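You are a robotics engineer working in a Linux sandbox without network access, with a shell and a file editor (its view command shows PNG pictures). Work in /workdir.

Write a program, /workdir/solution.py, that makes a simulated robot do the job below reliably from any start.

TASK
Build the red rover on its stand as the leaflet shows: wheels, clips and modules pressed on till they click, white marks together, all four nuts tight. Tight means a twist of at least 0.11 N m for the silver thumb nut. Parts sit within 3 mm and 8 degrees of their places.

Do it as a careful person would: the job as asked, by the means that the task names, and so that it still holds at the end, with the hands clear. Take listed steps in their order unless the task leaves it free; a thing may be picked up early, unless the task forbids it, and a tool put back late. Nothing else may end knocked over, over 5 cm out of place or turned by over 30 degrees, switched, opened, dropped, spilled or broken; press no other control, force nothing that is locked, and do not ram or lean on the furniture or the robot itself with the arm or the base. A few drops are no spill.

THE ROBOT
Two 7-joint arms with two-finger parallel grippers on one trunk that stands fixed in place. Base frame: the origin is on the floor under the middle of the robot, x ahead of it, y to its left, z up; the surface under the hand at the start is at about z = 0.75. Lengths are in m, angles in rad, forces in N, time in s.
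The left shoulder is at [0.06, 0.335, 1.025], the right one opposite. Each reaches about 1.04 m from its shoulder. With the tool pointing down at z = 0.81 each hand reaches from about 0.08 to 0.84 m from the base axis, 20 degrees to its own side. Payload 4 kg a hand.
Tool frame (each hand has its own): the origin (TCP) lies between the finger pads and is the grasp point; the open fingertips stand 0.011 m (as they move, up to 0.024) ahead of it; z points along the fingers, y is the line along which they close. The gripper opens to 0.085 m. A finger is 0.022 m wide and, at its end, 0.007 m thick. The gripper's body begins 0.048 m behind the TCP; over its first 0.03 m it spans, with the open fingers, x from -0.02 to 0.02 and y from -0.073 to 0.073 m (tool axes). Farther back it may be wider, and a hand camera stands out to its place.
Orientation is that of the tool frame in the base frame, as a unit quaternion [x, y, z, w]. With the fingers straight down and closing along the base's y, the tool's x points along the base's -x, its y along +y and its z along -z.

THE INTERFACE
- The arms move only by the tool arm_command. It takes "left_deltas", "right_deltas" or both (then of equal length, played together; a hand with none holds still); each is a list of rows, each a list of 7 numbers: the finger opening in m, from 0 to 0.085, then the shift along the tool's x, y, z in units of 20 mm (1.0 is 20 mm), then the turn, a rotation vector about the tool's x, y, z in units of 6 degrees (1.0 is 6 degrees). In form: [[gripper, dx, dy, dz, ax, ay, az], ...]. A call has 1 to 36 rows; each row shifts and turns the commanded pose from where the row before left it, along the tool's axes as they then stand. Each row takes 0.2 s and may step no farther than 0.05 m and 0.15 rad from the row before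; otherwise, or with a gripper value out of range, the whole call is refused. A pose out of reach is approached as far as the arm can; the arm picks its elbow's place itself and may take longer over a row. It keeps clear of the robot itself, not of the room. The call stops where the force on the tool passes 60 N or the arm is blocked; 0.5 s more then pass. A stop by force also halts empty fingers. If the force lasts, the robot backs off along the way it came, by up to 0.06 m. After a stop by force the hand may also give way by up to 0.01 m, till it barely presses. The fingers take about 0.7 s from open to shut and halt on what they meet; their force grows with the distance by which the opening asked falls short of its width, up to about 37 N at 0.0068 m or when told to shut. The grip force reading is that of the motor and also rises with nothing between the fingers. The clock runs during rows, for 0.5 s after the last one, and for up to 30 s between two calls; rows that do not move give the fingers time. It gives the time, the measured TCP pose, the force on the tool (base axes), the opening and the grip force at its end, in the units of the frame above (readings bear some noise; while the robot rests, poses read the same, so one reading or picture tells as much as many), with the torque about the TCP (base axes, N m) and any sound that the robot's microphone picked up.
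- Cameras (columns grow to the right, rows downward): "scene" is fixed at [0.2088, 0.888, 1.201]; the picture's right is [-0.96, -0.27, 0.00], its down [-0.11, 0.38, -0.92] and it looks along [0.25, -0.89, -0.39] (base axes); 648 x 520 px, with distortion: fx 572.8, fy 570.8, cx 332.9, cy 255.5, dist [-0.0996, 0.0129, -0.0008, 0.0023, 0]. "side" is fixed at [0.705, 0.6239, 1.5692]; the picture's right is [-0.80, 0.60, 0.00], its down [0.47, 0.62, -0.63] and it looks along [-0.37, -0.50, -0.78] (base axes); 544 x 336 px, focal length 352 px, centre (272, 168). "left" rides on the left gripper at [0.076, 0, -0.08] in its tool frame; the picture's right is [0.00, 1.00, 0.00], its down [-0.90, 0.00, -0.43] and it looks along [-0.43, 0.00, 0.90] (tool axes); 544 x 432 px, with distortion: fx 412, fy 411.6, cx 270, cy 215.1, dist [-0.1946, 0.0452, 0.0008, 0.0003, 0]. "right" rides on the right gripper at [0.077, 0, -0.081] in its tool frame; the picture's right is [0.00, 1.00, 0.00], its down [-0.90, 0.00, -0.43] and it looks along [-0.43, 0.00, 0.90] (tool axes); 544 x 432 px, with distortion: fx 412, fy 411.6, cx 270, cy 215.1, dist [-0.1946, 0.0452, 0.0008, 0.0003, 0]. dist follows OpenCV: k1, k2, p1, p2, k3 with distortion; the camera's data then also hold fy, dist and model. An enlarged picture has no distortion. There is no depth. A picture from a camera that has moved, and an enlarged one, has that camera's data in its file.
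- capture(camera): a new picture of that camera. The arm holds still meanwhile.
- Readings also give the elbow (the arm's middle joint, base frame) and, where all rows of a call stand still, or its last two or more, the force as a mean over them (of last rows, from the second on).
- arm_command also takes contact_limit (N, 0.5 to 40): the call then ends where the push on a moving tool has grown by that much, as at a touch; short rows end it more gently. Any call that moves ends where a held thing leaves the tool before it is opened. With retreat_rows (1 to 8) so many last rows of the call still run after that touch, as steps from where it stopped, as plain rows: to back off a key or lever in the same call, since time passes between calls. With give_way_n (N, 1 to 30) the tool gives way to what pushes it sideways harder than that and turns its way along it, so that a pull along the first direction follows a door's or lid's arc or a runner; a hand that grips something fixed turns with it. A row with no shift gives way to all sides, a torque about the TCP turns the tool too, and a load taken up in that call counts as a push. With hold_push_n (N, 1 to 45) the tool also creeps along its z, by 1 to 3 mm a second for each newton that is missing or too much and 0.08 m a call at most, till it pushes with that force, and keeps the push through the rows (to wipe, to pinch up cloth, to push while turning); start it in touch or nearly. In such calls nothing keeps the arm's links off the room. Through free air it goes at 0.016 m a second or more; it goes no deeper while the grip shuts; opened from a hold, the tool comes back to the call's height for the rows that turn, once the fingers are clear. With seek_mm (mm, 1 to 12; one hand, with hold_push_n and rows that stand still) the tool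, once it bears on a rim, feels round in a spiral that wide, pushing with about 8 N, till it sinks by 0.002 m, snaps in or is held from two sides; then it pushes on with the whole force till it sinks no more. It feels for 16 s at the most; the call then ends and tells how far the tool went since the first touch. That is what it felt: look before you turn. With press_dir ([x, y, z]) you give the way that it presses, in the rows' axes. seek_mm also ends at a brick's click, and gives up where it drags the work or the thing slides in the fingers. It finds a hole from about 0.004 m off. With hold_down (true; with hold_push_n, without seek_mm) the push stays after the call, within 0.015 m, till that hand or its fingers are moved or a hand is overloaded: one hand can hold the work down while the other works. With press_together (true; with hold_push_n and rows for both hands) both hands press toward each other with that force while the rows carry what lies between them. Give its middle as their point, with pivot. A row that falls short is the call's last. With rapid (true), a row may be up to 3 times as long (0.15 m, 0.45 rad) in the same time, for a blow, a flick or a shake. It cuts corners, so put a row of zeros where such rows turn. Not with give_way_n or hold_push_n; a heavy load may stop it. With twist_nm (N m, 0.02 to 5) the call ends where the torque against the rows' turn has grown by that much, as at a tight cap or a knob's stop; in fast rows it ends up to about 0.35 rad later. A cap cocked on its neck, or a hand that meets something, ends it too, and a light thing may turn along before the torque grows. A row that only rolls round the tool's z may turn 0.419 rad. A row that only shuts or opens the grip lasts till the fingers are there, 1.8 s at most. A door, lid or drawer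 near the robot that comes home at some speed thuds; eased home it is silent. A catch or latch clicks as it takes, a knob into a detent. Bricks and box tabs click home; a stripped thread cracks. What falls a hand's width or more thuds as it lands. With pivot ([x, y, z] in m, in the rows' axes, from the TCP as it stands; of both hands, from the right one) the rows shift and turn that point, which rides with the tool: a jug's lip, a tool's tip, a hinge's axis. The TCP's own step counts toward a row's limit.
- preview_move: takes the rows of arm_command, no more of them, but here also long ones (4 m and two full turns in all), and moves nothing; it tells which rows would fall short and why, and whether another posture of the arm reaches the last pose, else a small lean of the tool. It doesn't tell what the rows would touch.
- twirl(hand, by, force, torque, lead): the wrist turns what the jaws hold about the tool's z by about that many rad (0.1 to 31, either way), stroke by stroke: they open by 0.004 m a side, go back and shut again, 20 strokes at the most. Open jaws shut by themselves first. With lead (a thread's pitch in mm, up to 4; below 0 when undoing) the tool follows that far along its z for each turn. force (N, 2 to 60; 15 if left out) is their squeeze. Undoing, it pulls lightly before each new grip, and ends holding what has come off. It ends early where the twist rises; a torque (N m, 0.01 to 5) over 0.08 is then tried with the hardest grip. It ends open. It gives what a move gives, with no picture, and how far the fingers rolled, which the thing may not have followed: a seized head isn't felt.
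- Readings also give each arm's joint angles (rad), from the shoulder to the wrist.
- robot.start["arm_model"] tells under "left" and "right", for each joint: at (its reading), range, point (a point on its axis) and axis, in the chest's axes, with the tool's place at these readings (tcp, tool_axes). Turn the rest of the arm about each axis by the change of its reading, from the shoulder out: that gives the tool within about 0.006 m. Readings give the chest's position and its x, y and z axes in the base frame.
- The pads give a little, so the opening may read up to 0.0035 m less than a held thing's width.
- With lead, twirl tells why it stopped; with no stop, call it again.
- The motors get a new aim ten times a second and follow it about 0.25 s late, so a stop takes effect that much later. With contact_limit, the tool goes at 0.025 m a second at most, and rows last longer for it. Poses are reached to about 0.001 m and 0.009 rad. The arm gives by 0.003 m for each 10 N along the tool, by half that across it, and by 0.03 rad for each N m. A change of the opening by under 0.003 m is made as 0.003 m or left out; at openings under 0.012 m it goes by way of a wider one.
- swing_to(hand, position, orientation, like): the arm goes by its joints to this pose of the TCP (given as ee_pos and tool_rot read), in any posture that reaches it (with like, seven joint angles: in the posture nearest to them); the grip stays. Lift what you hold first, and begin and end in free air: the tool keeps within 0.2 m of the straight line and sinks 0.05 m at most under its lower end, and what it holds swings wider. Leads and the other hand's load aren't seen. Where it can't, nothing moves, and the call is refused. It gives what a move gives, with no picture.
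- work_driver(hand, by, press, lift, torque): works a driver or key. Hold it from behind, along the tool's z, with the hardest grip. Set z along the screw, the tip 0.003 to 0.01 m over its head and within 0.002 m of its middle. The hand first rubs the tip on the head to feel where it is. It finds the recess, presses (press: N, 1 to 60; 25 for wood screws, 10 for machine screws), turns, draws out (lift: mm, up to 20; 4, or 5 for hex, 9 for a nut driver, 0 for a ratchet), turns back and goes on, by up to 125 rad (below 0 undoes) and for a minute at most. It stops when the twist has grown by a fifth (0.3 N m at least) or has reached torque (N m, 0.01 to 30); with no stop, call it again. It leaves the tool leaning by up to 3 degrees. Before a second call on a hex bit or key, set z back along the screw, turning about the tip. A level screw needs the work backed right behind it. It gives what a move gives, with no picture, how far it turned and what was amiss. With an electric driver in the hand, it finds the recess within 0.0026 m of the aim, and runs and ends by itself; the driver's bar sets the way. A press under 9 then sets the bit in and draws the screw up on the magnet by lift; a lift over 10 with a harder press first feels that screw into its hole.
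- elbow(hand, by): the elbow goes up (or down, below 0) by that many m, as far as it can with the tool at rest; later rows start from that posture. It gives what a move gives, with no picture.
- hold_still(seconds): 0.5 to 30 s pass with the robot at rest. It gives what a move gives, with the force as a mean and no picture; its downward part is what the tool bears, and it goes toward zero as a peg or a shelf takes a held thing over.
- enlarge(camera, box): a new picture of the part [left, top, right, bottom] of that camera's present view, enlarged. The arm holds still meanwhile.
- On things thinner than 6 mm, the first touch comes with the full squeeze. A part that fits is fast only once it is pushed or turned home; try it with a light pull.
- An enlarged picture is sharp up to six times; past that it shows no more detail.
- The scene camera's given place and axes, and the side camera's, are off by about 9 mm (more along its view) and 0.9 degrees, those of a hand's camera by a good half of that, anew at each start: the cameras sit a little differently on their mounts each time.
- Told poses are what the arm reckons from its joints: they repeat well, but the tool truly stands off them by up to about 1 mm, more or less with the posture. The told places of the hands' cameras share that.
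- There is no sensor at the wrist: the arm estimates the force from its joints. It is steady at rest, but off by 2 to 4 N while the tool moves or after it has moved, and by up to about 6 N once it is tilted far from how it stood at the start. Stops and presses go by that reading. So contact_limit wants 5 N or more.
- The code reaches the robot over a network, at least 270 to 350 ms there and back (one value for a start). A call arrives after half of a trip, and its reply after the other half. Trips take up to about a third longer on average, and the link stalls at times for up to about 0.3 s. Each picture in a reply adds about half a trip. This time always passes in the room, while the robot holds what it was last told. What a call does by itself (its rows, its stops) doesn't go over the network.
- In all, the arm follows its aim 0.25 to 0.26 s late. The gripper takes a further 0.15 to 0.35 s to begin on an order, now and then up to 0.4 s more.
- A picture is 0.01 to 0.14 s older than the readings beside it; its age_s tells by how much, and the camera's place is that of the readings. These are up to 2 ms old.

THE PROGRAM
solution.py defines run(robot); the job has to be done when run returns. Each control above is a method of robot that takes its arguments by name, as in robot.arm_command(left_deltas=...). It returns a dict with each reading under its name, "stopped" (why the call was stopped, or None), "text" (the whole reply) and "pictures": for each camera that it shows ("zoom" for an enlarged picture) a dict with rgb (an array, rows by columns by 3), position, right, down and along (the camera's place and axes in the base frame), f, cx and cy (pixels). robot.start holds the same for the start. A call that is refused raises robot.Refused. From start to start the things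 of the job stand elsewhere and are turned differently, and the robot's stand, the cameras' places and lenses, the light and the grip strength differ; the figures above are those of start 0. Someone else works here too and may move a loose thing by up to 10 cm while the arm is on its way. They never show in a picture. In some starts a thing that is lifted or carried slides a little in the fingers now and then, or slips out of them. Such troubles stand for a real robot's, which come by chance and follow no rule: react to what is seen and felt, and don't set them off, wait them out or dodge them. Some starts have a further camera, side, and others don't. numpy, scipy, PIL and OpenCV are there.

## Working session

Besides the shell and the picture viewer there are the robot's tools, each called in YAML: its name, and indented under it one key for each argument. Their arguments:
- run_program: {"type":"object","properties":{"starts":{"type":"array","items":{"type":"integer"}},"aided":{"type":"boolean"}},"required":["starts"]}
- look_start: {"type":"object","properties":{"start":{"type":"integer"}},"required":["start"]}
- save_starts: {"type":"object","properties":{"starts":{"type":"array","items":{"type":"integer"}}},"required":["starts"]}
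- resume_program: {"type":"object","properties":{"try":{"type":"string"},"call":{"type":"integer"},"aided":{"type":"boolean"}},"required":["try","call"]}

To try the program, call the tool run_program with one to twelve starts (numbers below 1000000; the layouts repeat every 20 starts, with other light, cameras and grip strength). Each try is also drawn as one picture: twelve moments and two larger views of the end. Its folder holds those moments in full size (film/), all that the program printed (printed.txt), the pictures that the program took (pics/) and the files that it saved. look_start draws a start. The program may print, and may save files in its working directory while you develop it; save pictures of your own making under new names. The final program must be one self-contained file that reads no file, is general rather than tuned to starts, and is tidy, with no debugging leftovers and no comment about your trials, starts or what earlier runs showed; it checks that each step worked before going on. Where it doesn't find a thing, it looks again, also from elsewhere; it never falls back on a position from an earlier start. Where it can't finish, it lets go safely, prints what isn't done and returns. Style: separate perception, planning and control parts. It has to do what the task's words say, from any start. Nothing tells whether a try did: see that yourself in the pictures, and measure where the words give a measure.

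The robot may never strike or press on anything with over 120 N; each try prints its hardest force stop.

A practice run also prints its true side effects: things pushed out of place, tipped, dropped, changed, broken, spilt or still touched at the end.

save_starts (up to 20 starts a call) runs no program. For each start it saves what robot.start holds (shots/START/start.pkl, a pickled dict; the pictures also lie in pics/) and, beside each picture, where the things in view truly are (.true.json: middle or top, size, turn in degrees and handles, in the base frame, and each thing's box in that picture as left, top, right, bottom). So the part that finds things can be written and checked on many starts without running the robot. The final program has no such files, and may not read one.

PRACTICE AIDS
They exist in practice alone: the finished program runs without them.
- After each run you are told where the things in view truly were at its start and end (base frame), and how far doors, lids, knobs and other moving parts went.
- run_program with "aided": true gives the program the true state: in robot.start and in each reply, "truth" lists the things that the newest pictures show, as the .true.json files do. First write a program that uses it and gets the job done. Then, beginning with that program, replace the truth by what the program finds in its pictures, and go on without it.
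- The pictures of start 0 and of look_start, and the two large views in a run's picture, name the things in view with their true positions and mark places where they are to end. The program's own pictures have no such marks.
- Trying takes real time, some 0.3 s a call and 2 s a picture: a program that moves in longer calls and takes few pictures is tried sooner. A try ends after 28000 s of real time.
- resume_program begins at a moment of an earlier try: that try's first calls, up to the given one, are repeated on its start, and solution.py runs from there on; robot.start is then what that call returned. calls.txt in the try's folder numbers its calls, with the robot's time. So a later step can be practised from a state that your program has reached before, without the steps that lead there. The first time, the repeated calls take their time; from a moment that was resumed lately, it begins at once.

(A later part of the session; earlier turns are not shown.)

```bash
cd /workdir; cat src/c_vision.py
```

```text
from b_models import *


# ======================================================================================
# Perception: fitting the models' edges to pictures
# ======================================================================================

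HUES = {RED: (2, 14, 0.22), YELLOW: (50, 14, 0.25), BLUE: (222, 17, 0.30),
        ORANGE: (26, 12, 0.42), GREEN: (130, 40, 0.15), CYAN: (182, 16, 0.25)}
TINT = np.zeros((12, 3))
for _paint, _rgb in {RED: (1, 0, 0), YELLOW: (1, 0.8, 0), BLUE: (0, 0.3, 1), ORANGE: (1, 0.45, 0),
                     GREEN: (0, 1, 0.2), CYAN: (0, 1, 1)}.items():
    TINT[_paint] = unit(np.array(_rgb) - np.mean(_rgb))
SHADE = np.zeros(12)
SHADE[[BLACK, HOLE, WHITE]] = -0.6, -1.0, 1.0
EDGE_BINS = 8


def ramp(value, low, high):
    return np.clip((value - low) / (high - low), 0, 1)


class View:
    """A picture, the place of its camera, and what of the robot stands in it."""

    def __init__(self, picture, position=None, correction=None, blockers=()):
        u, _, vt = np.linalg.svd(np.c_[picture["right"], picture["down"], picture["along"]])
        self.told = pose(picture["position"] if position is None else position, u @ vt)
        self.T = self.told if correction is None else self.told @ correction
        self.f = np.array([picture["f"], picture.get("fy", picture["f"])], float)
        self.centre = np.array([picture["cx"], picture["cy"]], float)
        self.dist = np.array(picture["dist"], float) if "dist" in picture else None
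        self.rgb = np.ascontiguousarray(picture["rgb"][..., :3])
        self.size = np.array(self.rgb.shape[1::-1])
        self.blockers = list(blockers)

    def forget(self):
        """Drop what was worked out from the pixels."""
        for name in ("smooth", "grain", "paints", "edge_maps", "half"):
            self.__dict__.pop(name, None)
        return self

    def half(self):
        """The same view with half as many pixels."""
        small = copy.copy(self).forget()
        small.size = np.round(self.size / math.sqrt(2)).astype(int)
        small.rgb = cv2.resize(self.rgb, tuple(small.size), interpolation=cv2.INTER_AREA)
        small.f, small.centre = self.f * small.size / self.size, (self.centre + 0.5) * small.size / self.size - 0.5
        return small

    def coarse(self, point, pixel):
        """The view reduced till a pixel covers about that length at this point."""
        return self if self.scale(point) * pixel < 1.2 or self.size[1] < 70 else self.half.coarse(point, pixel)

    @property
    def eye(self):
        return self.T[:3, 3]

    def project(self, points):
        local = (np.asarray(points) - self.eye) @ self.T[:3, :3]
        p = local[..., :2] / np.maximum(local[..., 2:], 0.01)
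        if self.dist is not None:
            k1, k2, p1, p2, k3 = self.dist
            r2 = np.minimum((p * p).sum(-1, keepdims=True), 4)
            p = (p * (1 + r2 * (k1 + r2 * (k2 + r2 * k3))) + 2 * p * (p @ [p2, p1])[..., None] + r2 * [p2, p1])
        return p * self.f + self.centre

    def on_level(self, pixel, z):
        """The point at height z that shows at this pixel."""
        p = (np.asarray(pixel, float) - self.centre) / self.f
        if self.dist is not None:
            p = cv2.undistortPoints(p.reshape(1, 1, 2), np.eye(3), self.dist).ravel()
        ray = self.T[:3, :3] @ np.r_[p, 1]
        return self.eye + ray * (z - self.eye[2]) / min(ray[2], -0.05)

    def scale(self, point):
        """Pixels for each metre at this point."""
        return self.f[0] / max(0.02, (point - self.eye) @ self.T[:3, 2])

    def inside(self, pixels, border=3):
        return ((pixels >= border) & (pixels <= self.size - 1 - border)).all(-1)

    def hidden(self, points, others=(), slack=0.5 * MM):
        """Which points lie behind the fingers or the other (solid, pose) pairs."""
        rays = points - self.eye
        ranges = np.linalg.norm(rays, axis=1)
        rays = rays / ranges[:, None]
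        hidden = np.zeros(len(points), bool)
        for solid, T in [*self.blockers, *others]:
            toward = apply(T, solid.middle) - self.eye
            along = rays @ toward
            near = np.flatnonzero((toward @ toward - along ** 2 < solid.radius ** 2) & (along - solid.radius < ranges))
            if len(near):
                hidden[near] |= solid.cast(apply(inv(T), self.eye), rays[near] @ T[:3, :3])[0] < ranges[near] - slack
        return hidden

    def shows(self, points, others=(), border=3):
        points = np.atleast_2d(points)
        return self.inside(self.project(points), border) & ~self.hidden(points, others)

    def smooth(self):
        return cv2.GaussianBlur(self.rgb.astype(np.float32) / 255, (0, 0), 0.8)

    def grain(self):
        """The size of the brightness steps that noise alone makes."""
        steps = np.linalg.norm(self.smooth[::3, 1:] - self.smooth[::3, :-1], axis=2)
        return max(0.003, float(np.median(steps)))

    def paints(self):
        """For each paint, how well each pixel agrees with it (0 to 1)."""
        hue, saturation, value = cv2.split(cv2.cvtColor(self.smooth, cv2.COLOR_RGB2HSV))
        maps = np.zeros((12, *hue.shape), np.float32)
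        for paint, (middle, width, least) in HUES.items():
            off = np.abs((hue - middle + 180) % 360 - 180)
            maps[paint] = (ramp(off, width + 5, width - 3) * ramp(saturation, least - 0.06, least + 0.08)
                           * ramp(value * saturation, 0.03, 0.07))
        plain = np.maximum(ramp(saturation, 0.4, 0.25), ramp(value * saturation, 0.09, 0.05))
        usual = np.median(value)
        maps[[STEEL, GREY]] = plain
        maps[WHITE] = plain * ramp(value, 0.7 * usual, min(0.9, 1.3 * usual))
        maps[BLACK] = plain * (0.6 + 0.4 * ramp(value, usual, 0.6 * usual))
        maps[HOLE] = 0.5 + 0.5 * ramp(value, usual, 0.6 * usual)
        return maps

    def edge_maps(self):
        """For each direction across an edge, how clearly each pixel lies on one (0 to 1)."""
        gx, gy = (cv2.Sobel(self.smooth, cv2.CV_32F, dx, 1 - dx, scale=1 / 8) for dx in (1, 0))
        xx, xy, yy = (gx * gx).sum(2), (gx * gy).sum(2), (gy * gy).sum(2)
        steps = [np.sqrt(np.maximum(c * c * xx + 2 * c * s * xy + s * s * yy, 0))
                 for c, s in ((math.cos(a), math.sin(a)) for a in np.arange(EDGE_BINS) * math.pi / EDGE_BINS)]
        maps = []
        for k, across in enumerate(steps):
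            excess = np.maximum(across - 1.5 * steps[k - EDGE_BINS // 2] - self.grain, 0)
            maps.append(excess / (excess + 0.02 + 2 * self.grain))
        return np.array(maps, np.float32)


@dataclass
class Outline:
    """Sample points on the edges of a solid that a view should show."""
    points: np.ndarray
    tangents: np.ndarray
    paints: np.ndarray
    weights: np.ndarray

    def project(self, T, view):
        """World points, their pixels, and the unit normals from the first paint to the second."""
        world = apply(T, self.points)
        pixels = view.project(world)
        along = view.project(world + 1e-4 * self.tangents @ T[:3, :3].T) - pixels
        along /= np.linalg.norm(along, axis=1, keepdims=True) + 1e-12
        return world, pixels, along[:, ::-1] * (-1, 1)


def outline_of(solid, T, view, others=(), most=400):
    eye = apply(inv(T), view.eye)
    facing = solid.planes[:, :3] @ eye + solid.planes[:, 3] > 0
    a, b = facing[solid.edges[:, 2]], facing[solid.edges[:, 3]]
    ends = solid.vertices[solid.edges[(a != b) | (a & b & solid.sharp), :2]]
    pixels = view.project(apply(T, ends))
    lengths = np.minimum(np.linalg.norm(pixels[:, 1] - pixels[:, 0], axis=1), 1500)
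    lengths[((pixels < 0).all(1) | (pixels > view.size).all(1)).any(1)] = 0
    reach = np.cumsum(lengths)
    stations = np.arange(0.7, reach[-1], max(2.5, reach[-1] / (1.6 * most)))
    index = np.searchsorted(reach, stations)
    spans = ends[index, 1] - ends[index, 0]
    points = ends[index, 1] - spans * ((reach[index] - stations) / lengths[index])[:, None]
    keep = view.shows(apply(T, points), others)
    points, tangents = points[keep], spans[keep] / np.linalg.norm(spans[keep], axis=1, keepdims=True)

    rays = points - eye
    ranges = np.linalg.norm(rays, axis=1)
    rays /= ranges[:, None]
    aside = cross(rays, tangents)
    sine = np.linalg.norm(aside, axis=1)
    aside *= (1 / view.f[0] / (sine + 1e-9))[:, None]
    hits, faces = (r.reshape(4, -1) for r in
                   solid.cast(eye, np.vstack([rays + k * aside for k in (-1.2, 1.2, -0.02, 0.02)])))
    paints = np.where(np.isfinite(hits[:2]), solid.paints[faces[:2]], BARE)
    bend = (solid.planes[faces[0], :3] * solid.planes[faces[1], :3]).sum(1)
    border = paints[0] != paints[1]
    keep = (hits[2:].min(0) > ranges - 0.3 * MM) & (sine > 0.15) & (border | ((bend < 0.8) & (paints[0] != BARE)))
    weights = np.where(border, 1.0, np.where(bend < 0.4, 0.5, 0.2))
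    return Outline(points[keep], tangents[keep], paints.T[keep], weights[keep])


def find_edges(view, outline, pixels, normals, reach):
    """Offset along each normal to the picture's best matching edge, and how clear that is (0 to 1)."""
    step = 0.5 if reach <= 6 else 1.0
    offsets = np.arange(-reach - 2, reach + 2.01, step)
    profile = 0
    for shift in (-1.5, 0, 1.5):
        at = ((pixels + shift * normals[:, ::-1] * (1, -1))[:, None]
              + offsets[:, None] * normals[:, None]).astype(np.float32)
        profile = profile + cv2.remap(view.smooth, at[..., 0], at[..., 1], cv2.INTER_CUBIC,
                                      borderMode=cv2.BORDER_REPLICATE) / 3
    slope = np.linalg.norm(profile[:, 2:] - profile[:, :-2], axis=2) / (2 * step)
    k = int(2 / step)
    before, after = profile[:, :-2 * k], profile[:, 2 * k:]
    peak, lower, upper = (slope[:, k - 1 + s:slope.shape[1] - k + 1 + s] for s in (0, -1, 1))

    def tint(rgb):
        return (rgb - rgb.mean(2, keepdims=True)) / (rgb.max(2, keepdims=True) + 0.1)

    first, second = outline.paints.T
    hue_step = ((tint(after) - tint(before)) * (TINT[second] - TINT[first])[:, None]).sum(2)
    shade_step = (after - before).mean(2) * (SHADE[second] - SHADE[first])[:, None]
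    agreement = np.clip(0.7 + 0.6 * np.tanh(hue_step / 0.1) + 0.3 * np.tanh(shade_step / 0.05), 0.05, 1.0)
    excess = np.maximum(peak - 1.5 * view.grain, 0)
    clear = np.where((peak >= upper) & (peak > lower), excess / (excess + 0.008 + view.grain), 0) * agreement
    best = (clear * np.exp(-0.5 * (offsets[k:-k] / (0.8 * reach)) ** 2)).argmax(1)
    rows = np.arange(len(best))
    a, b, c = lower[rows, best], peak[rows, best], upper[rows, best]
    fine = np.clip(0.5 * (a - c) / np.minimum(a - 2 * b + c, -1e-6), -0.5, 0.5)
    return offsets[k:-k][best] + fine * step, clear[rows, best]


def edge_equations(view, outline, T, reach):
    """Normal equations for the twist of T that brings the outline onto the picture's edges."""
    if len(outline.points) < 6:
        return np.zeros((6, 6)), np.zeros(6)
    world, pixels, normals = outline.project(T, view)
    offsets, clear = find_edges(view, outline, pixels, normals, reach)
    weights = outline.weights * clear ** 2 / (1 + (offsets / (0.4 * reach)) ** 2) / max(1.0, reach / 2) ** 2
    push = np.stack([((view.project(world + 1e-5 * axis) - pixels) * normals).sum(1) / 1e-5 for axis in (X, Y, Z)], 1)
    J = np.c_[push, cross(world - T[:3, 3], push)]
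    return J.T @ (J * weights[:, None]), J.T @ (weights * offsets)


def spread(shift, angle, axes=None):
    """Weight matrix of a pose that is known to within these shifts and angles along the given axes."""
    frame = np.kron(np.eye(2), np.eye(3) if axes is None else axes)
    sigmas = np.r_[np.broadcast_to(shift, 3), np.broadcast_to(angle, 3)]
    return frame @ np.diag(4 / sigmas ** 2) @ frame.T


def fit_pose(solid, T, views, prior, reach, others=(), expected=None, most=400):
    """Refine a pose, first seeking edges `reach` metres off; `prior` holds it near the expected one."""
    expected = T if expected is None else expected
    widest = max(view.scale(apply(T, solid.middle)) for view in views) * reach
    rounds = max(0, math.ceil(math.log(max(widest, 2) / 2, 1.4))) + 3
    outlines = None
    for index in range(rounds):
        if index % 3 == 0:
            outlines = [outline_of(solid, T, view, others, most) for view in views]
        H, g = prior.copy(), prior @ twist_between(T, expected)
        for view, outline in zip(views, outlines):
            pixels = view.scale(apply(T, solid.middle)) * reach / 1.4 ** index
            dH, dg = edge_equations(view, outline, T, int(np.clip(round(pixels), 2, 40)))
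            H, g = H + dH, g + dg
        T = nudged(T, np.linalg.solve(H, g))
    return T


def face_points(solid, T, view, others=(), across=12):
    """Points spread over the visible faces of a solid, and their paints."""
    eye = apply(inv(T), view.eye)
    toward = unit(solid.middle - eye)
    u = unit(cross(toward, [0.3, 0.5, 0.8]))
    frame = np.array([u, cross(toward, u)])
    flat = (solid.vertices - solid.middle) @ frame.T
    grid = np.stack(np.meshgrid(*(np.linspace(a, b, 2 * across + 1)[1::2] for a, b in zip(flat.min(0), flat.max(0)))), -1)
    rays = solid.middle + grid.reshape(-1, 2) @ frame - eye
    ranges, faces = solid.cast(eye, rays)
    hit = np.isfinite(ranges)
    points = eye + rays[hit] * ranges[hit, None]
    keep = view.shows(apply(T, points), others)
    return points[keep], solid.paints[faces[hit]][keep], keep.mean() if len(keep) else 0.0


def support(solid, T, view, others=()):
    """How well the picture bears out this pose (0 to 1), and what share of the solid it shows."""
    outline = outline_of(solid, T, view, others)
    points, paints, share = face_points(solid, T, view, others, across=16)
    if len(outline.points) < 10 or len(points) < 5:
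        return 0.0, 0.0
    _, pixels, normals = outline.project(T, view)
    slack = max(1.0, 0.2 * MM * view.scale(apply(T, solid.middle)))
    offsets, clear = find_edges(view, outline, pixels, normals, math.ceil(2 * slack))
    edges = np.average(clear * np.exp(-0.5 * (offsets / slack) ** 2), weights=outline.weights)
    u, v = np.round(view.project(apply(T, points))).astype(int).T
    colours = view.paints[paints, v, u].mean()
    return float(edges * (0.35 + 0.65 * colours)), float(share)


def joint_support(solid, T, views, others=()):
    """The support of all views together, each counted by how much of the solid it shows."""
    scores, shares = np.array([support(solid, T, view, others) for view in views]).T
    return float(scores @ shares ** 2 / (shares @ shares + 0.1 * (1 - shares.max())))


def pad_view(views):
    """The mean of a hand's pictures, in which only its own fingers stay sharp, placed in the tool frame."""
    view = copy.copy(views[0]).forget()
    view.rgb = (255 * (np.mean([v.rgb for v in views], 0) / 255) ** 0.7).astype(np.uint8)
    view.told = view.T = CAMERA_IN_TOOL
    view.blockers = [(PAD_LINKS, np.eye(4))]
    return view


def rough_mount(pads):
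    """How the hand's camera sits on its mount, as far as the fingers in its picture tell."""
    best = np.eye(4)
    for step, counts in ((np.array([0.005, 0.005, 0.009]), (2, 2, 2)), (np.array([0.002, 0.002, 0.004]), (1, 1, 1))):
        tries = [shifted(best, CAMERA_IN_TOOL[:3, :3] @ (step * k))
                 for k in itertools.product(*(range(-n, n + 1) for n in counts))]
        fits = [fit_pose(OPEN_PADS, T, [pads], spread(0.01, 0.003), 0.55 * step[0], most=100) for T in tries]
        best = max(fits, key=lambda T: support(OPEN_PADS, T, pads)[0])
    return inv(CAMERA_IN_TOOL) @ inv(best) @ CAMERA_IN_TOOL


def calibrate(views, pads, T, correction):
    """Fit the chassis and the hand camera's seat on its mount to views from several sides."""
    level = spread([0.05, 0.05, 0.02], [0.002, 0.002, 0.3])
    firmness = spread(0.012, 0.02)
    sightings = [(view, CHASSIS, spread(0.5 * MM, 0.0012)) for view in views]
    sightings.append((pads, OPEN_PADS, spread(0.1 * MM, 0.003)))
    for reach in (14, 12, 10, 8, 6, 4, 3, 2, 2, 2):
        H, g = np.zeros((12, 12)), np.zeros(12)
        H[:6, :6], H[6:, 6:] = level, firmness
        g[:6] = level @ twist_between(T, pose(T[:3, 3], rot(heading(T) * Z)))
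        g[6:] = -firmness @ np.r_[correction[:3, 3], rotvec(correction)]
        for view, solid, trust in sightings:
            where, loose = (T, 1) if solid is CHASSIS else (np.eye(4), 0)
            view.T = view.told @ correction
            dH, dg = edge_equations(view, outline_of(solid, where, view, most=600), where, reach if loose else 3)
            softened = np.linalg.inv(np.eye(6) + dH @ np.linalg.inv(trust))
            R = view.told[:3, :3]
            lever = np.cross(np.eye(3), where[:3, 3] - view.eye)
            J = np.c_[loose * np.eye(6), -np.block([[R, -lever @ R], [np.zeros((3, 3)), R]])]
            H, g = H + J.T @ softened @ dH @ J, g + J.T @ softened @ dg
        step = np.linalg.solve(H, g)
        T, correction = nudged(T, step[:6]), nudged(correction, step[6:])
    for view in views:
        view.T = view.told @ correction
    return T, correction
```

```bash
cd /workdir; cat src/d_search.py src/e_kinematics.py src/g_arm.py
```

```text
from c_vision import *


# ======================================================================================
# Perception: finding things on the bench
# ======================================================================================

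LEVEL_FIT = spread([0.01, 0.01, 0.3 * MM], [0.003, 0.003, 0.3])
TILTED_FIT = spread([0.01, 0.01, 0.005], [0.2, 0.2, 0.3])
BELIEVED = 0.3


@dataclass(eq=False)
class Part:
    kind: Kind
    T: np.ndarray = None
    mounted: bool = False

    @property
    def middle(self):
        return apply(self.T, self.kind.solid.middle)


class Bench:
    """What is known to stand on the bench, and where."""

    def __init__(self, chassis):
        self.chassis = self.tray = chassis
        self.leaflet = None
        self.parts = [Part(kind) for kind, count in KIT.items() for _ in range(count)]

    def ground(self, points):
        """The height of the tray's floor or the bench under these points."""
        local = np.abs(apply(inv(self.tray), points)[..., :2])
        return self.tray[2, 3] + MM * np.where((local < np.array(TRAY_HALF) * MM).all(-1), TRAY_LEVEL, BENCH_LEVEL)

    def fixtures(self):
        return [(CHASSIS, self.chassis), *((solid, self.tray) for solid in TRAY),
                *([] if self.leaflet is None else [(LEAFLET, self.leaflet)]),
                *((part.kind.solid, part.T) for part in self.parts if part.mounted)]

    def loose(self, but=None):
        return [part for part in self.parts if part.T is not None and not part.mounted and part is not but]

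    def things(self, but=None):
        """All solids but the given part's, as (solid, pose) pairs."""
        everything = self.fixtures() + [(part.kind.solid, part.T) for part in self.loose()]
        return [(solid, T) for solid, T in everything if but is None or T is not but.T]

    def lattice(self, step):
        """Points on the ground all over the place where parts may lie."""
        xs, ys = np.arange(-0.35 + step / 2, 0.21, step), np.arange(-0.63 + step / 2, 0.63, step)
        points = apply(self.tray, np.stack(np.meshgrid(xs, ys, 0, indexing="ij"), -1)[:, :, 0])
        points[..., 2] = self.ground(points)
        return points

    def lies_level(self, kind, T):
        """The pose laid flat on the ground, if nothing is near that could prop the part up; else None."""
        rest = min(kind.rests, key=lambda rest: kind.tipped(T, rest))
        up = min((rest @ twin for twin in kind.twins), key=lambda R: -R[2, :3] @ T[2, :3])[2, :3]
        if not kind.fold and abs(up[2]) < 0.99:
            up = np.r_[unit(T[2, :2] + 1e-9) * np.linalg.norm(up[:2]), up[2]]
        R = Rotation.align_vectors([Z], [T[:3, :3] @ up])[0].as_matrix() @ T[:3, :3]
        middle = apply(T, kind.solid.middle)
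        flat = pose(middle - R @ kind.solid.middle, R)
        flat[2, 3] += self.ground(middle) - apply(flat, kind.solid.vertices)[:, 2].min()
        lifted = shifted(flat, 0.5 * MM * Z)
        propped = any(clearance(kind.solid, lifted, solid, where, MM) < 0.5 * MM for solid, where in self.fixtures())
        return None if propped or kind.tipped(T, rest) > 0.2 or abs(flat[2, 3] - T[2, 3]) > 0.005 else flat


def paint_map(views, paint, points, others=()):
    """The mean share of a paint at each point, over the views that show the point."""
    flat = points.reshape(-1, 3)
    total, count = np.zeros((2, len(flat)), np.float32)
    for view in views:
        pixels = view.project(flat)
        shown = np.flatnonzero(view.inside(pixels))
        share = view.paints[paint][tuple(np.round(pixels[shown]).astype(int).T[::-1])]
        painted = share > 0.1
        seen = np.ones(len(shown), bool)
        seen[painted] = ~view.hidden(flat[shown[painted]], others, slack=-0.02)
        total[shown] += share * seen
        count[shown] += 1
    return (total / np.maximum(count, 1)).reshape(points.shape[:-1])


def peaks(scores, apart, least, most):
    """Indices of the highest local maxima that lie so many cells apart."""
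    scores = scores.astype(np.float32)
    tops = np.argwhere((scores >= cv2.dilate(scores, np.ones((2 * apart + 1,) * 2))) & (scores > least))
    return [tuple(top) for top in tops[np.argsort(-scores[tuple(tops.T)])][:most]]


def best_views(views, solid, T, others, most):
    """The views that show a solid at about this place largest and with the least in the way."""
    middle = apply(T, solid.middle)
    probes = middle + min(solid.radius, 0.05) * np.array([0 * X, X, -X, Y, -Y])
    near = [view for view in views if view.inside(view.project(probes)).sum() >= 3]
    worths = [view.shows(probes, others).mean() ** 3 * view.scale(middle) * unit(view.eye - middle)[2] for view in near]
    return [near[i] for i in np.argsort(worths)[::-1][:most] if worths[i] > 0.15 * max(worths)]


def sweep(solid, T, view, offsets):
    """How well a view bears out a solid at each of these level offsets from T."""
    outline = outline_of(solid, T, view, most=70)
    if len(outline.points) < 12:
        return np.zeros(offsets.shape[:-1])
    level = offsets[..., :2].astype(np.float32)

    def slopes(points):
        return np.stack([view.project(points + 5e-3 * axis) - view.project(points - 5e-3 * axis) for axis in (X, Y)]) / 1e-2

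    middle = apply(T, solid.middle)
    drift = (view.project(middle + offsets) - view.project(middle) + 0.5).astype(np.float32)

    def gather(maps, layers, world):
        pixels, skew = view.project(world).astype(np.float32), (slopes(world) - slopes(middle[None])).astype(np.float32)
        u, v = (np.clip((level @ skew[..., k] + pixels[:, k] + drift[..., k, None]).astype(np.int32), 0, view.size[k] - 1)
                for k in (0, 1))
        return maps.ravel()[(layers * view.size[1] + v) * view.size[0] + u]

    world, _, normals = outline.project(T, view)
    bins = np.round(np.arctan2(normals[:, 1], normals[:, 0]) / math.pi * EDGE_BINS).astype(int) % EDGE_BINS
    scores = gather(view.edge_maps, bins, world) @ (outline.weights / outline.weights.sum())
    points, paints, _ = face_points(solid, T, view, across=7)
    if len(points):
        scores = scores * (0.25 + 0.75 * gather(view.paints, paints, apply(T, points)).mean(-1))
    return scores


def guesses(solid, poses, views, radius, pixel):
    """Slide each pose over the level, as far as `radius`: (score, pose) at the best places."""
    line = np.arange(-math.ceil(radius / pixel), math.ceil(radius / pixel) + 1) * pixel
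    offsets = np.stack(np.meshgrid(line, line, 0), -1)[:, :, 0]
    found = []
    for T in poses:
        scores = np.mean([sweep(solid, T, view.coarse(T[:3, 3], pixel), offsets) for view in views], 0)
        found += [(scores[at], shifted(T, offsets[at])) for at in peaks(scores, 4, 0.05, 3)]
    return found


def distinct(found, solid, most):
    """The best of the (score, pose) pairs that are not much alike."""
    kept = []
    for score, T in sorted(found, key=lambda pair: -pair[0]):
        corners = apply(T, [solid.low, solid.high])
        if all(np.abs(corners - apply(other, [solid.low, solid.high])).max() > 0.3 * solid.radius for _, other in kept):
            kept.append((score, T))
            if len(kept) == most:
                break
    return kept


def find_chassis(view, middle):
    poses = [pose(middle, rot(yaw * Z)) for yaw in np.arange(0, 360, 6) * DEG]
    fits = [fit_pose(CHASSIS, T, [view], spread(0.02, [0.01, 0.01, 0.2]), 0.008)
            for _, T in distinct(guesses(CHASSIS, poses, [view], 0.07, 0.003), CHASSIS, 4)]
    return max(((support(CHASSIS, T, view)[0], T) for T in fits), key=lambda pair: pair[0], default=(0, None))


def find_leaflet(views, bench):
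    """The leaflet's pose: it stands behind the tray and faces the robot."""
    foot = bench.tray @ pose([-0.2, 0, BENCH_LEVEL * MM])
    views = best_views(views, LEAFLET_SHEET, foot, (), 5)
    poses = [foot @ pose([0, y, 0], rot(yaw * Z)) for yaw in np.arange(-16, 17, 2) * DEG for y in (-0.12, 0, 0.12)]
    fits = [fit_pose(LEAFLET_SHEET, T, views, LEVEL_FIT, 0.012)
            for _, T in distinct(guesses(LEAFLET_SHEET, poses, views[:2], 0.07, 0.005), LEAFLET_SHEET, 3)]
    return max(((joint_support(LEAFLET_SHEET, T, views), T) for T in fits), key=lambda pair: pair[0], default=(0, None))


def settle(kind, T, views, bench, others, reach):
    """Fit a part that lies about at T to the views: (support, pose)."""
    flat = bench.lies_level(kind, T)
    fits = [] if flat is None else [fit_pose(kind.solid, flat, views, LEVEL_FIT, reach, others, most=200)]
    if flat is None or bench.lies_level(kind, fits[0]) is None:
        free = fit_pose(kind.solid, T, views, TILTED_FIT, reach, others, most=200)
        fits.append(fit_pose(kind.solid, free, views, TILTED_FIT, reach / 2, others, most=200))
    return max(((joint_support(kind.solid, T, views, others), T) for T in fits), key=lambda pair: pair[0])


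def likely_spots(kind, views, bench, others, centre, radius):
    """Points on the ground where a part of this kind may lie, and how far round them to look."""
    if kind.paint in HUES:
        step, reach = 0.004, 0.018
        points = bench.lattice(step)
        shares = paint_map(views, kind.paint, points + 0.6 * kind.rests[0][2, 2] * kind.solid.high[2] * Z * (kind is DECK) + 0.014 * Z, others)
        spots = [points[at] for at in peaks(cv2.GaussianBlur(shares, (0, 0), min(kind.solid.radius, 0.035) / 4 / step), 4, 0.04, 8)]
    else:
        reach = 0.036
        spots = bench.lattice(0.07).reshape(-1, 3)
    return [spot for spot in spots if np.linalg.norm((spot - centre)[:2]) < radius + reach], reach


def find_parts(kind, count, views, bench, centre=None, radius=1.0, any_rest=False):
    """Up to `count` parts of a kind, other than those already known: (support, pose) pairs."""
    solid, others = kind.solid, bench.things()
    tall = [(other, T) for other, T in others if other not in TRAY]
    pixel = max(solid.radius / (30 if kind is DECK else 16), 1.2 * MM)
    rests = kind.rests if any_rest else kind.rests[:len(kind.ups)]
    poses = [T for rest in rests for T in kind.turns_of(rest, min(15 * DEG, 3.2 * pixel / solid.radius))]
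    spots, reach = likely_spots(kind, views, bench, tall, bench.tray[:3, 3] if centre is None else centre, radius)
    found = []
    for spot in spots:
        spot = spot + (0.008 * Z if kind is DECK else 0)
        seeing = best_views(views, solid, shifted(poses[0], spot), tall, 2 if len(poses) > 4 else 4)
        if seeing:
            found += distinct(guesses(solid, [shifted(T, spot) for T in poses], seeing, reach, pixel), solid, 5)
    fits = []
    for _, T in distinct(found, solid, 6 + 3 * count):
        seeing = best_views(views, solid, T, tall, 4)
        if seeing:
            fits.append(settle(kind, T, seeing, bench, tall, 2.5 * pixel))
    kept = []
    for score, T in sorted(fits, key=lambda pair: -pair[0]):
        taken = tall + [(solid, other) for _, other in kept]
        if len(kept) < count and all(clearance(solid, T, other, where, MM) > -2 * MM
                                     and other.distance(apply(inv(where) @ T, [solid.middle]))[0] > 0 for other, where in taken):
            kept.append((score, T))
    return kept
from d_search import *


# ======================================================================================
# Planning: reach and routes
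# ======================================================================================

DOWN = np.diag([-1.0, 1.0, -1.0])
ROW_SHIFT, ROW_TURN = 0.04, 0.13


def upright_tool(yaw, tilt=0.0):
    """Fingers down, leaning by `tilt` the way that the hand's camera looks, which is `yaw`."""
    return rot(yaw * Z) @ rot(-tilt * Y) @ DOWN


def backed_off(T, distance):
    return shifted(T, -distance * T[:3, 2])


def straight(A, B, shift=ROW_SHIFT, angle=ROW_TURN):
    """Poses from A (left out) to B."""
    twist = twist_between(A, B)
    count = max(1, math.ceil(np.linalg.norm(twist[:3]) / shift), math.ceil(np.linalg.norm(twist[3:]) / angle))
    return [nudged(A, twist * (i + 1) / count) for i in range(count)]


class Chain:
    """The kinematics of one arm, worked for many postures at once."""

    EASY = np.array([0, 0.5, 0, 1.4, 0, 1.2, 0])
    SWIVEL, ROLL = 2, 6

    def __init__(self, model, chest):
        self.at, self.limits = np.array(model["at"]), np.array(model["range"])
        self.limits[3, 0], self.limits[5, 0] = 0.25, 0.1
        self.points = apply(chest, model["point"])
        self.axes = np.array([unit(chest[:3, :3] @ axis) for axis in model["axis"]])
        self.skews = np.array([np.cross(np.eye(3), axis) for axis in self.axes])
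        u, _, vt = np.linalg.svd(np.transpose(model["tool_axes"]))
        self.tool = chest @ pose(model["tcp"], u @ vt)

    def forward(self, q):
        """Tool poses, and a point and the axis of each joint."""
        angles = (np.atleast_2d(q) - self.at)[..., None, None]
        turns = np.eye(3) + np.sin(angles) * self.skews + (1 - np.cos(angles)) * (self.skews @ self.skews)
        R, t = np.eye(3), np.zeros(3)
        points, axes = np.empty((2, len(angles), 7, 3))
        for j in range(7):
            points[:, j], axes[:, j] = R @ self.points[j] + t, R @ self.axes[j]
            R = R @ turns[:, j]
            t = points[:, j] - R @ self.points[j]
        T = np.tile(np.eye(4), (len(angles), 1, 1))
        T[:, :3, :3], T[:, :3, 3] = R @ self.tool[:3, :3], R @ self.tool[:3, 3] + t
        return T, points, axes

    def solve(self, goals):
        """Elbow-up postures for these tool poses, and their strain (inf where out of reach)."""
        goals = np.reshape(goals, (-1, 4, 4))
        q = np.tile(self.EASY, (len(goals), 1))
        for _ in range(22):
            T, points, axes = self.forward(q)
            error = np.c_[goals[:, :3, 3] - T[:, :3, 3], 0.3 * cross(T[:, :3, 2], goals[:, :3, 2])]
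            swings = axes - (axes * T[:, None, :3, 2]).sum(2, keepdims=True) * T[:, None, :3, 2]
            J = np.concatenate([cross(axes, T[:, None, :3, 3] - points), 0.3 * swings], 2)
            J[:, [self.SWIVEL, self.ROLL]] = 0
            step = np.linalg.solve(J @ J.transpose(0, 2, 1) + 2e-4 * np.eye(7), J @ error[..., None])[..., 0]
            q = np.clip(q + step / np.maximum(1, np.abs(step).max(1) / 0.45)[:, None], *self.limits.T)
        T, points, axes = self.forward(q)
        q[:, self.ROLL] = np.arctan2((cross(T[:, :3, 0], goals[:, :3, 0]) * axes[:, self.ROLL]).sum(1),
                                     (T[:, :3, 0] * goals[:, :3, 0]).sum(1))
        room = np.minimum(q - self.limits[:, 0], self.limits[:, 1] - q)
        strain = (ramp(room, 0.55, 0.1) ** 2).sum(1) + ramp(points[:, 5, 0], 0.22, 0.14)
        usable = (np.linalg.norm(error, axis=1) < 0.002) & (room.min(1) > 0.1) & (points[:, 5, 0] > 0.14)
        return q, np.where(usable, strain, np.inf)

    def sweep(self, q_from, q_to):
        """Tool poses on the way by the joints from one posture to another."""
        change = q_to - q_from
        count = 2 + int(np.abs(change) @ [20, 20, 10, 16, 8, 10, 4])
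        return self.forward(q_from + np.linspace(0, 1, count)[:, None] * change)[0]


def hand_solids(opening, load=None):
    """The hand, and what it holds, as (solid, pose in the tool frame) pairs."""
    solids = [(solid, np.eye(4)) for solid in (fingers(round(opening / MM)), PALM, WRIST)]
    return solids + [load] if load else solids


def room_round(solids, T, obstacles, far):
    """The least distance from solids that ride on T to the obstacles, up to `far`."""
    least = far
    for solid, local in solids:
        placed = T @ local
        for obstacle, where in obstacles:
            least = clearance(solid, placed, obstacle, where, least)
            if least <= 0:
                return least
    return least


def route(chain, A, q_from, B, solids, obstacles):
    """Two poses, over A and over B, between which the arm can swing clear of everything; or None."""
    margin = 0.8 * min(room_round(solids, T, obstacles, 0.02) for T in (A, B))
    lowest = min(A[2, 3], B[2, 3])
    for rise, retreat in itertools.product((0, 0.02, 0.04, 0.07, 0.1, 0.14, 0.19, 0.25), (0, 0.06, 0.12)):
        over = [shifted(T, [-retreat, 0, max(0, lowest + rise - T[2, 3])]) for T in (A, B)]
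        (q_over, q_to), strain = chain.solve(over)
        rises = not np.allclose(over[0], A)
        if not np.isfinite(strain[1]) or rises and not np.isfinite(strain[0]):
            continue
        if rises:
            q_over = q_from + wrap(q_over - chain.solve(A)[0][0])
        swept = chain.sweep(q_over if rises else q_from, q_to)
        ends = straight(A, over[0], 0.015) + straight(over[1], B, 0.015)
        if (swept[:, 2, 3].min() > lowest + rise - 0.04
                and all(room_round(solids, T, obstacles, margin) >= margin for T in swept)
                and all(room_round(solids, T, obstacles, margin) > 0.5 * margin for T in ends)):
            return over
    return None


def viewpoints(chain, target, distance, yaw, slant):
    """Reachable tool poses whose camera faces the target, those nearest to the wanted view first."""
    askew = math.acos(CAMERA_IN_TOOL[2, 2])
    poses, costs = [], []
    for swing, lean in itertools.product(np.arange(-180, 180, 15) * DEG, np.array([0, -12, 12, 24, 36]) * DEG):
        R = upright_tool(yaw + swing, slant + lean - askew)
        poses.append(pose(target - R @ (CAMERA_IN_TOOL[:3, 3] + distance * CAMERA_IN_TOOL[:3, 2]), R))
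        costs.append(abs(swing) + 2 * abs(lean))
    costs = costs + chain.solve(poses)[1]
    return [poses[i] for i in np.argsort(costs) if np.isfinite(costs[i])]
from e_kinematics import *


# ======================================================================================
# Control: one arm and its camera
# ======================================================================================

class Setback(Exception):
    """A step did not go as planned."""


class Arm:
    LONGEST_CALL = 36

    def __init__(self, robot, side):
        self.robot, self.side = robot, side
        self.outward = Y if side == "left" else -Y
        start = robot.start
        self.chain = Chain(start["arm_model"][side], pose(start["chest position"], np.transpose(start["chest axes"])))
        self.correction, self.bias = np.eye(4), np.zeros(3)
        self.opening = FULLY_OPEN
        self.note(start)

    def note(self, reply):
        self.reply = reply
        self.T = pose(self.reading("ee_pos") + self.bias, Rotation.from_quat(self.reading("tool_rot")).as_matrix())
        self.q, self.width = self.reading("joint angles"), float(self.reading("grip_width"))
        self.force = self.reading("wrist_force")
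        return reply

    def reading(self, name):
        return np.array(self.reply[f"{self.side}_{name}"])

    def rows(self, path):
        steps = [inv(A) @ B for A, B in zip([self.T, *path], path)]
        return [[self.opening, *(step[:3, 3] / 0.02).tolist(), *(rotvec(step) / (6 * DEG)).tolist()] for step in steps]

    def follow(self, path, **options):
        """Play a path of poses; returns why it was stopped, or None."""
        for first in range(0, len(path), self.LONGEST_CALL):
            part = path[first:first + self.LONGEST_CALL]
            rows = self.rows(straight(self.T, part[0], 0.049, 0.149) + part[1:])
            for at in range(0, len(rows), self.LONGEST_CALL):
                self.note(self.robot.arm_command(**{f"{self.side}_deltas": rows[at:at + self.LONGEST_CALL]}, **options))
                if self.reply["stopped"]:
                    return self.reply["stopped"]
        return None

    def reaches(self, path):
        stride = math.ceil(len(path) / self.LONGEST_CALL)
        reply = self.robot.preview_move(**{f"{self.side}_deltas": self.rows(path[::-stride][::-1])})
        return "fall short" not in reply["text"]

    def swing(self, goal):
        """Go by the joints, which also brings the elbow back up."""
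        self.note(self.robot.swing_to(hand=self.side, position=(goal[:3, 3] - self.bias).tolist(),
                                      orientation=Rotation.from_matrix(goal[:3, :3]).as_quat().tolist(),
                                      like=self.chain.solve(goal)[0][0].tolist()))

    def view(self, picture):
        return View(picture, self.correction, self.bias, [(fingers(round(self.width / MM)), self.T)])

    def capture(self):
        self.latest = self.robot.capture(camera=self.side)["pictures"][self.side]
        return self.view(self.latest)
```

```bash
cd /workdir; cat dev/build.py dev/dv.py dev/x1.py dev/recal.py dev/t13.py; ls runs; ls view
```

```text
"""python3 dev/build.py [extra.py ...]: concatenate src/*.py (and dev extras) into solution.py"""
import sys,glob,re
parts=[]
for f in sorted(glob.glob('/workdir/src/[a-z]_*.py'))+sys.argv[1:]:
    t=re.sub(r'^from [a-z]_\w+ import \*\n+','',open(f).read(),flags=re.M)
    parts.append(t.strip('\n'))
open('/workdir/solution.py','w').write('\n\n\n'.join(parts)+'\n')
compile(open('/workdir/solution.py').read(),'solution.py','exec')
print(sum(p.count('\n')+3 for p in parts),'lines')
import sys,pickle,time,glob,json;sys.path[:0]=['/workdir']
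import importlib
from solution import *
from PIL import Image,ImageDraw
np.set_printoptions(precision=3,suppress=True,linewidth=200)
def overlay(view,items,box=None,k=3,col=[(255,0,255),(0,255,255),(255,255,0),(0,255,0)],label=None):
    """items: (solid,T); box in px"""
    im=Image.fromarray(view.rgb)
    if box is None: box=(0,0,*view.size)
    box=[int(b) for b in box]
    im=im.crop(box);im=im.resize((int(im.width*k),int(im.height*k)),Image.BICUBIC);d=ImageDraw.Draw(im)
    for i,(s,T) in enumerate(items):
        o=outline_of(s,T,view,most=600)
        for p in (view.project(apply(T,o.points))-box[:2]+.5)*k: d.ellipse([p[0]-.8,p[1]-.8,p[0]+.8,p[1]+.8],fill=col[i%len(col)])
    if label: d.text((3,3),label,fill=(255,0,255))
    return im
def around(view,solid,T,pad=.012):
    c=apply(T,solid.middle);p=view.project(c);r=(solid.radius+pad)*view.scale(c);return (p[0]-r,p[1]-r,p[0]+r,p[1]+r)
def tile(ims,cols,out='/workdir/view/a.png',size=None):
    if size: ims=[i.resize((size,int(size*i.height/i.width)),Image.LANCZOS) for i in ims]
    w=max(i.width for i in ims);h=max(i.height for i in ims);M=Image.new('RGB',(w*min(cols,len(ims)),h*((len(ims)+cols-1)//cols)))
    for k,i in enumerate(ims): M.paste(i,((k%cols)*w,(k//cols)*h))
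    M.save(out)
def load(n):
    """views in the right arm's frame, chassis pose"""
    d=pickle.load(open('/workdir/dev/data.pkl','rb'))[n];D=pickle.load(open(d['file'],'rb'));C=d['cal']['right'][0];vs=[]
    for e in D['log']:
        T,c=d['cal'][e['hand']];b=C[:3,3]-T[:3,3]
        v=mkview(e,c,b);v.tag=e['tag'];v.hand=e['hand'];vs.append(v)
    return vs,C
def truth(n): return json.load(open(f'/workdir/shots/{n%20}/pics/000_scene.true.json'))['things']
def ortho(vs,C,level,xr=(-260,260),yr=(-600,600),res=.8):
    xs,ys=np.arange(*xr,res)*MM,np.arange(*yr,res)*MM
    g=apply(C,np.stack([*np.meshgrid(xs,ys,indexing='ij'),np.full((len(xs),len(ys)),level)],-1));st=[]
    for v in vs:
        p=v.project(g).astype(np.float32);im=cv2.remap(v.rgb,p[...,0],p[...,1],cv2.INTER_LINEAR).astype(np.float32)
        ok=v.inside(p)&~((p[...,1]>270)&(np.abs(p[...,0]-272)>110));im[~ok]=np.nan;st.append(im)
    return np.array(st)
def mkview(e,c=None,b=0):
    R=(View(e['pic']).told@inv(CAMERA_IN_TOOL))[:3,:3];T=pose(e['T'][:3,3]+b,R)
    return View(e['pic'],apply(T,CAMERA_IN_TOOL[:3,3]),c,[(fingers(85),T)])
import pickle
LOG=[]
def red_spot(views,level):
    xs,ys=np.arange(0.15,0.9,0.005),np.arange(-0.6,0.6,0.005)
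    grid=np.stack([*np.meshgrid(xs,ys,indexing='ij'),np.full((len(xs),len(ys)),level)],-1)
    red,seen=np.zeros((2,*grid.shape[:2]),np.float32)
    for v in views:
        px=v.project(grid);ins=v.inside(px);u,w=np.clip(np.round(px),0,v.size-1).astype(int).transpose(2,0,1)
        red+=ins*v.paints[RED,w,u];seen+=ins
    m=red/np.maximum(seen,1)
    s=cv2.GaussianBlur(m,(0,0),9)-cv2.GaussianBlur(m,(0,0),24)
    return grid[np.unravel_index(s.argmax(),s.shape)]
def first_fit(view,c):
    T=find_chassis(view,c)[1];return pose(T[:3,3],rot(heading(T)*Z))
def run(robot):
    arms={s:Arm(robot,s) for s in('left','right')}
    c=red_spot([View(p) for p in robot.start['pictures'].values()],.781)
    obst=[(Solid([box((-500,500),(-900,900),(-100,90),BARE)]),pose(c)),(Solid([box((190,500),(-900,900),(0,220),BARE)]),pose(c))]
    def go(a,G):
        if room_round(hand_solids(a.opening),G,obst,.02)<.012: return False
        p=route(a.chain,a.T,a.q,G,hand_solids(a.opening),obst)
        if p is None: return False
        if not np.allclose(p[0],a.T): a.follow(straight(a.T,p[0]))
        try: a.swing(p[1])
        except robot.Refused as x: print('refused',x);return False
        if not np.allclose(p[1],G): a.follow(straight(a.T,G))
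        return True
    def look(a,P,d,yaw,sl,tag):
        for G in viewpoints(a.chain,P,d,yaw*DEG,sl*DEG)[:40]:
            if go(a,G): break
        else: print('no view',tag);return
        T0=a.T;v=a.capture();a.note(robot.hold_still(seconds=.5));LOG.append(dict(tag=tag,hand=a.side,T0=T0,G=G,T=a.T,q=a.q,w=a.width,pic=a.latest));return v
    def park(a): go(a,pose(np.array([.3,0,1.1])+.55*a.outward,upright_tool(-100*DEG if a.side=='left' else -170*DEG)))
    park(arms['left']);T=None;cal={}
    for a in(arms['right'],arms['left']):
        sg=1 if a.side=='right' else -1
        vs=[]
        for yaw,sl in([(0,25),(-90,25),(-180,25),(-270,65)] if sg>0 else [(-90,65),(0,25),(-180,25),(-270,25)]):
            v=look(a,c,.32,yaw,sl,'chassis')
            if v: vs.append(v)
            if T is None: T=first_fit(v,c);c=T[:3,3].copy()
        T,a.correction=calibrate(vs,T,np.eye(4));cal[a.side]=(T,a.correction)
        print(a.side,T[:3,3].round(4),round(heading(T)/DEG,2),a.correction[:3,3].round(4),[round(support(CHASSIS,T,v)[0],2) for v in vs])
        for dx,yaw,ys in[(-.02,-180,(.1,.28,.44)),(.11,0,(.44,.28,.1))]:
            for y in ys: look(a,np.array([c[0]+dx,c[1],.755])+y*a.outward,.38,yaw,20,'survey')
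        if a.side=='right': look(a,np.array([c[0]+.22,c[1]-.03,.86]),.5,0,55,'leaflet')
        park(a)
    pickle.dump(dict(log=LOG,cal=cal,start=robot.start),open('survey.pkl','wb'))
from dv import *
import os
out=pickle.load(open('/workdir/dev/data.pkl','rb')) if os.path.exists('/workdir/dev/data.pkl') and len(sys.argv)>1 else {}
for f in sorted(sum([glob.glob(f'/workdir/runs/{r}*/survey.pkl') for r in sys.argv[1:] or ['009','010']],[])):
    D=pickle.load(open(f,'rb'));n=int(f.split('start')[1].split('/')[0]);T=None;res={}
    c0=red_spot([View(p) for p in D['start']['pictures'].values()],.781)
    for h in('right','left'):
        E=[e for e in D['log'] if e['hand']==h and e['tag']=='chassis'];t=time.time()
        vs=[mkview(e) for e in E]
        pv=pad_view(vs);c1=rough_mount(pv)
        for v in vs: v.T=v.told@c1
        if T is None: T=first_fit(vs[0],c0)
        T,c=calibrate(vs,pv,T,c1);res[h]=(T,c)
        print(n,h,(T[:3,3]*1e3).round(1),round(heading(T)/DEG%360,2),(c[:3,3]*1e3).round(1),(rotvec(c)*1e3).round(0),[round(support(CHASSIS,T,v)[0],2) for v in vs],round(support(OPEN_PADS,np.eye(4),pv)[0],2),'%.1fs'%(time.time()-t))
    out[n]=dict(file=f,cal=res)
pickle.dump(out,open('/workdir/dev/data.pkl','wb'))
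from dv import *
NAMES={'gear motor':MOTOR,'rover battery':BATTERY,'deck spacer':SPACER,'rover deck':DECK,'drive wheel':WHEEL,'motor clip':CLIP,'silver thumb nut':NUT}
if __name__=='__main__':
  for k in KIT: print(k.name,[r[2,:3].round(2).tolist() for r in k.rests])
  for n in map(int,sys.argv[1:]):
    vs,C=load(n);b=Bench(C);t=time.time();s,b.leaflet=find_leaflet(vs,b);print(n,'leaflet',round(s,2),(inv(C)@b.leaflet)[:3,3],round(heading(inv(C)@b.leaflet)/DEG,1),'%.1fs'%(time.time()-t))
    tr=truth(n)
    for k,c in KIT.items():
        t=time.time();f=find_parts(k,c+1,vs,b);out=''
        for (s,T),p in zip(f,[p for p in b.parts if p.kind is k]+[None]):
            m=apply(T,k.solid.middle);e=[m-x['centre'] for x in tr if NAMES[x['name']] is k];e=min(e,key=np.linalg.norm)*1e3 if e else None
            out+=f' | {s:.2f}'+(f' e{np.round(e,1)}' if e is not None and p else f' {m.round(3)}')+(f' t{min(k.tipped(T,r) for r in k.rests)/DEG:.0f}' if p else ' (next)')
            if p: p.T=T
        print(f'  {k.name:11s}{time.time()-t:4.1f}s',out)
    pickle.dump([p.T for p in b.parts]+[b.leaflet],open(f'/workdir/dev/found{n}.pkl','wb'))
002_start0
003_start0
004_start5
005_start1
006_start5
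007_start0
008_start0
008_start4
009_start0
009_start4
010_start1
010_start10
010_start2
010_start3
010_start5
010_start6
010_start7
010_start8
010_start9
a.png
b.png
leaflet.png
scene0.png
scene10.png
side0.png
side10.png
```

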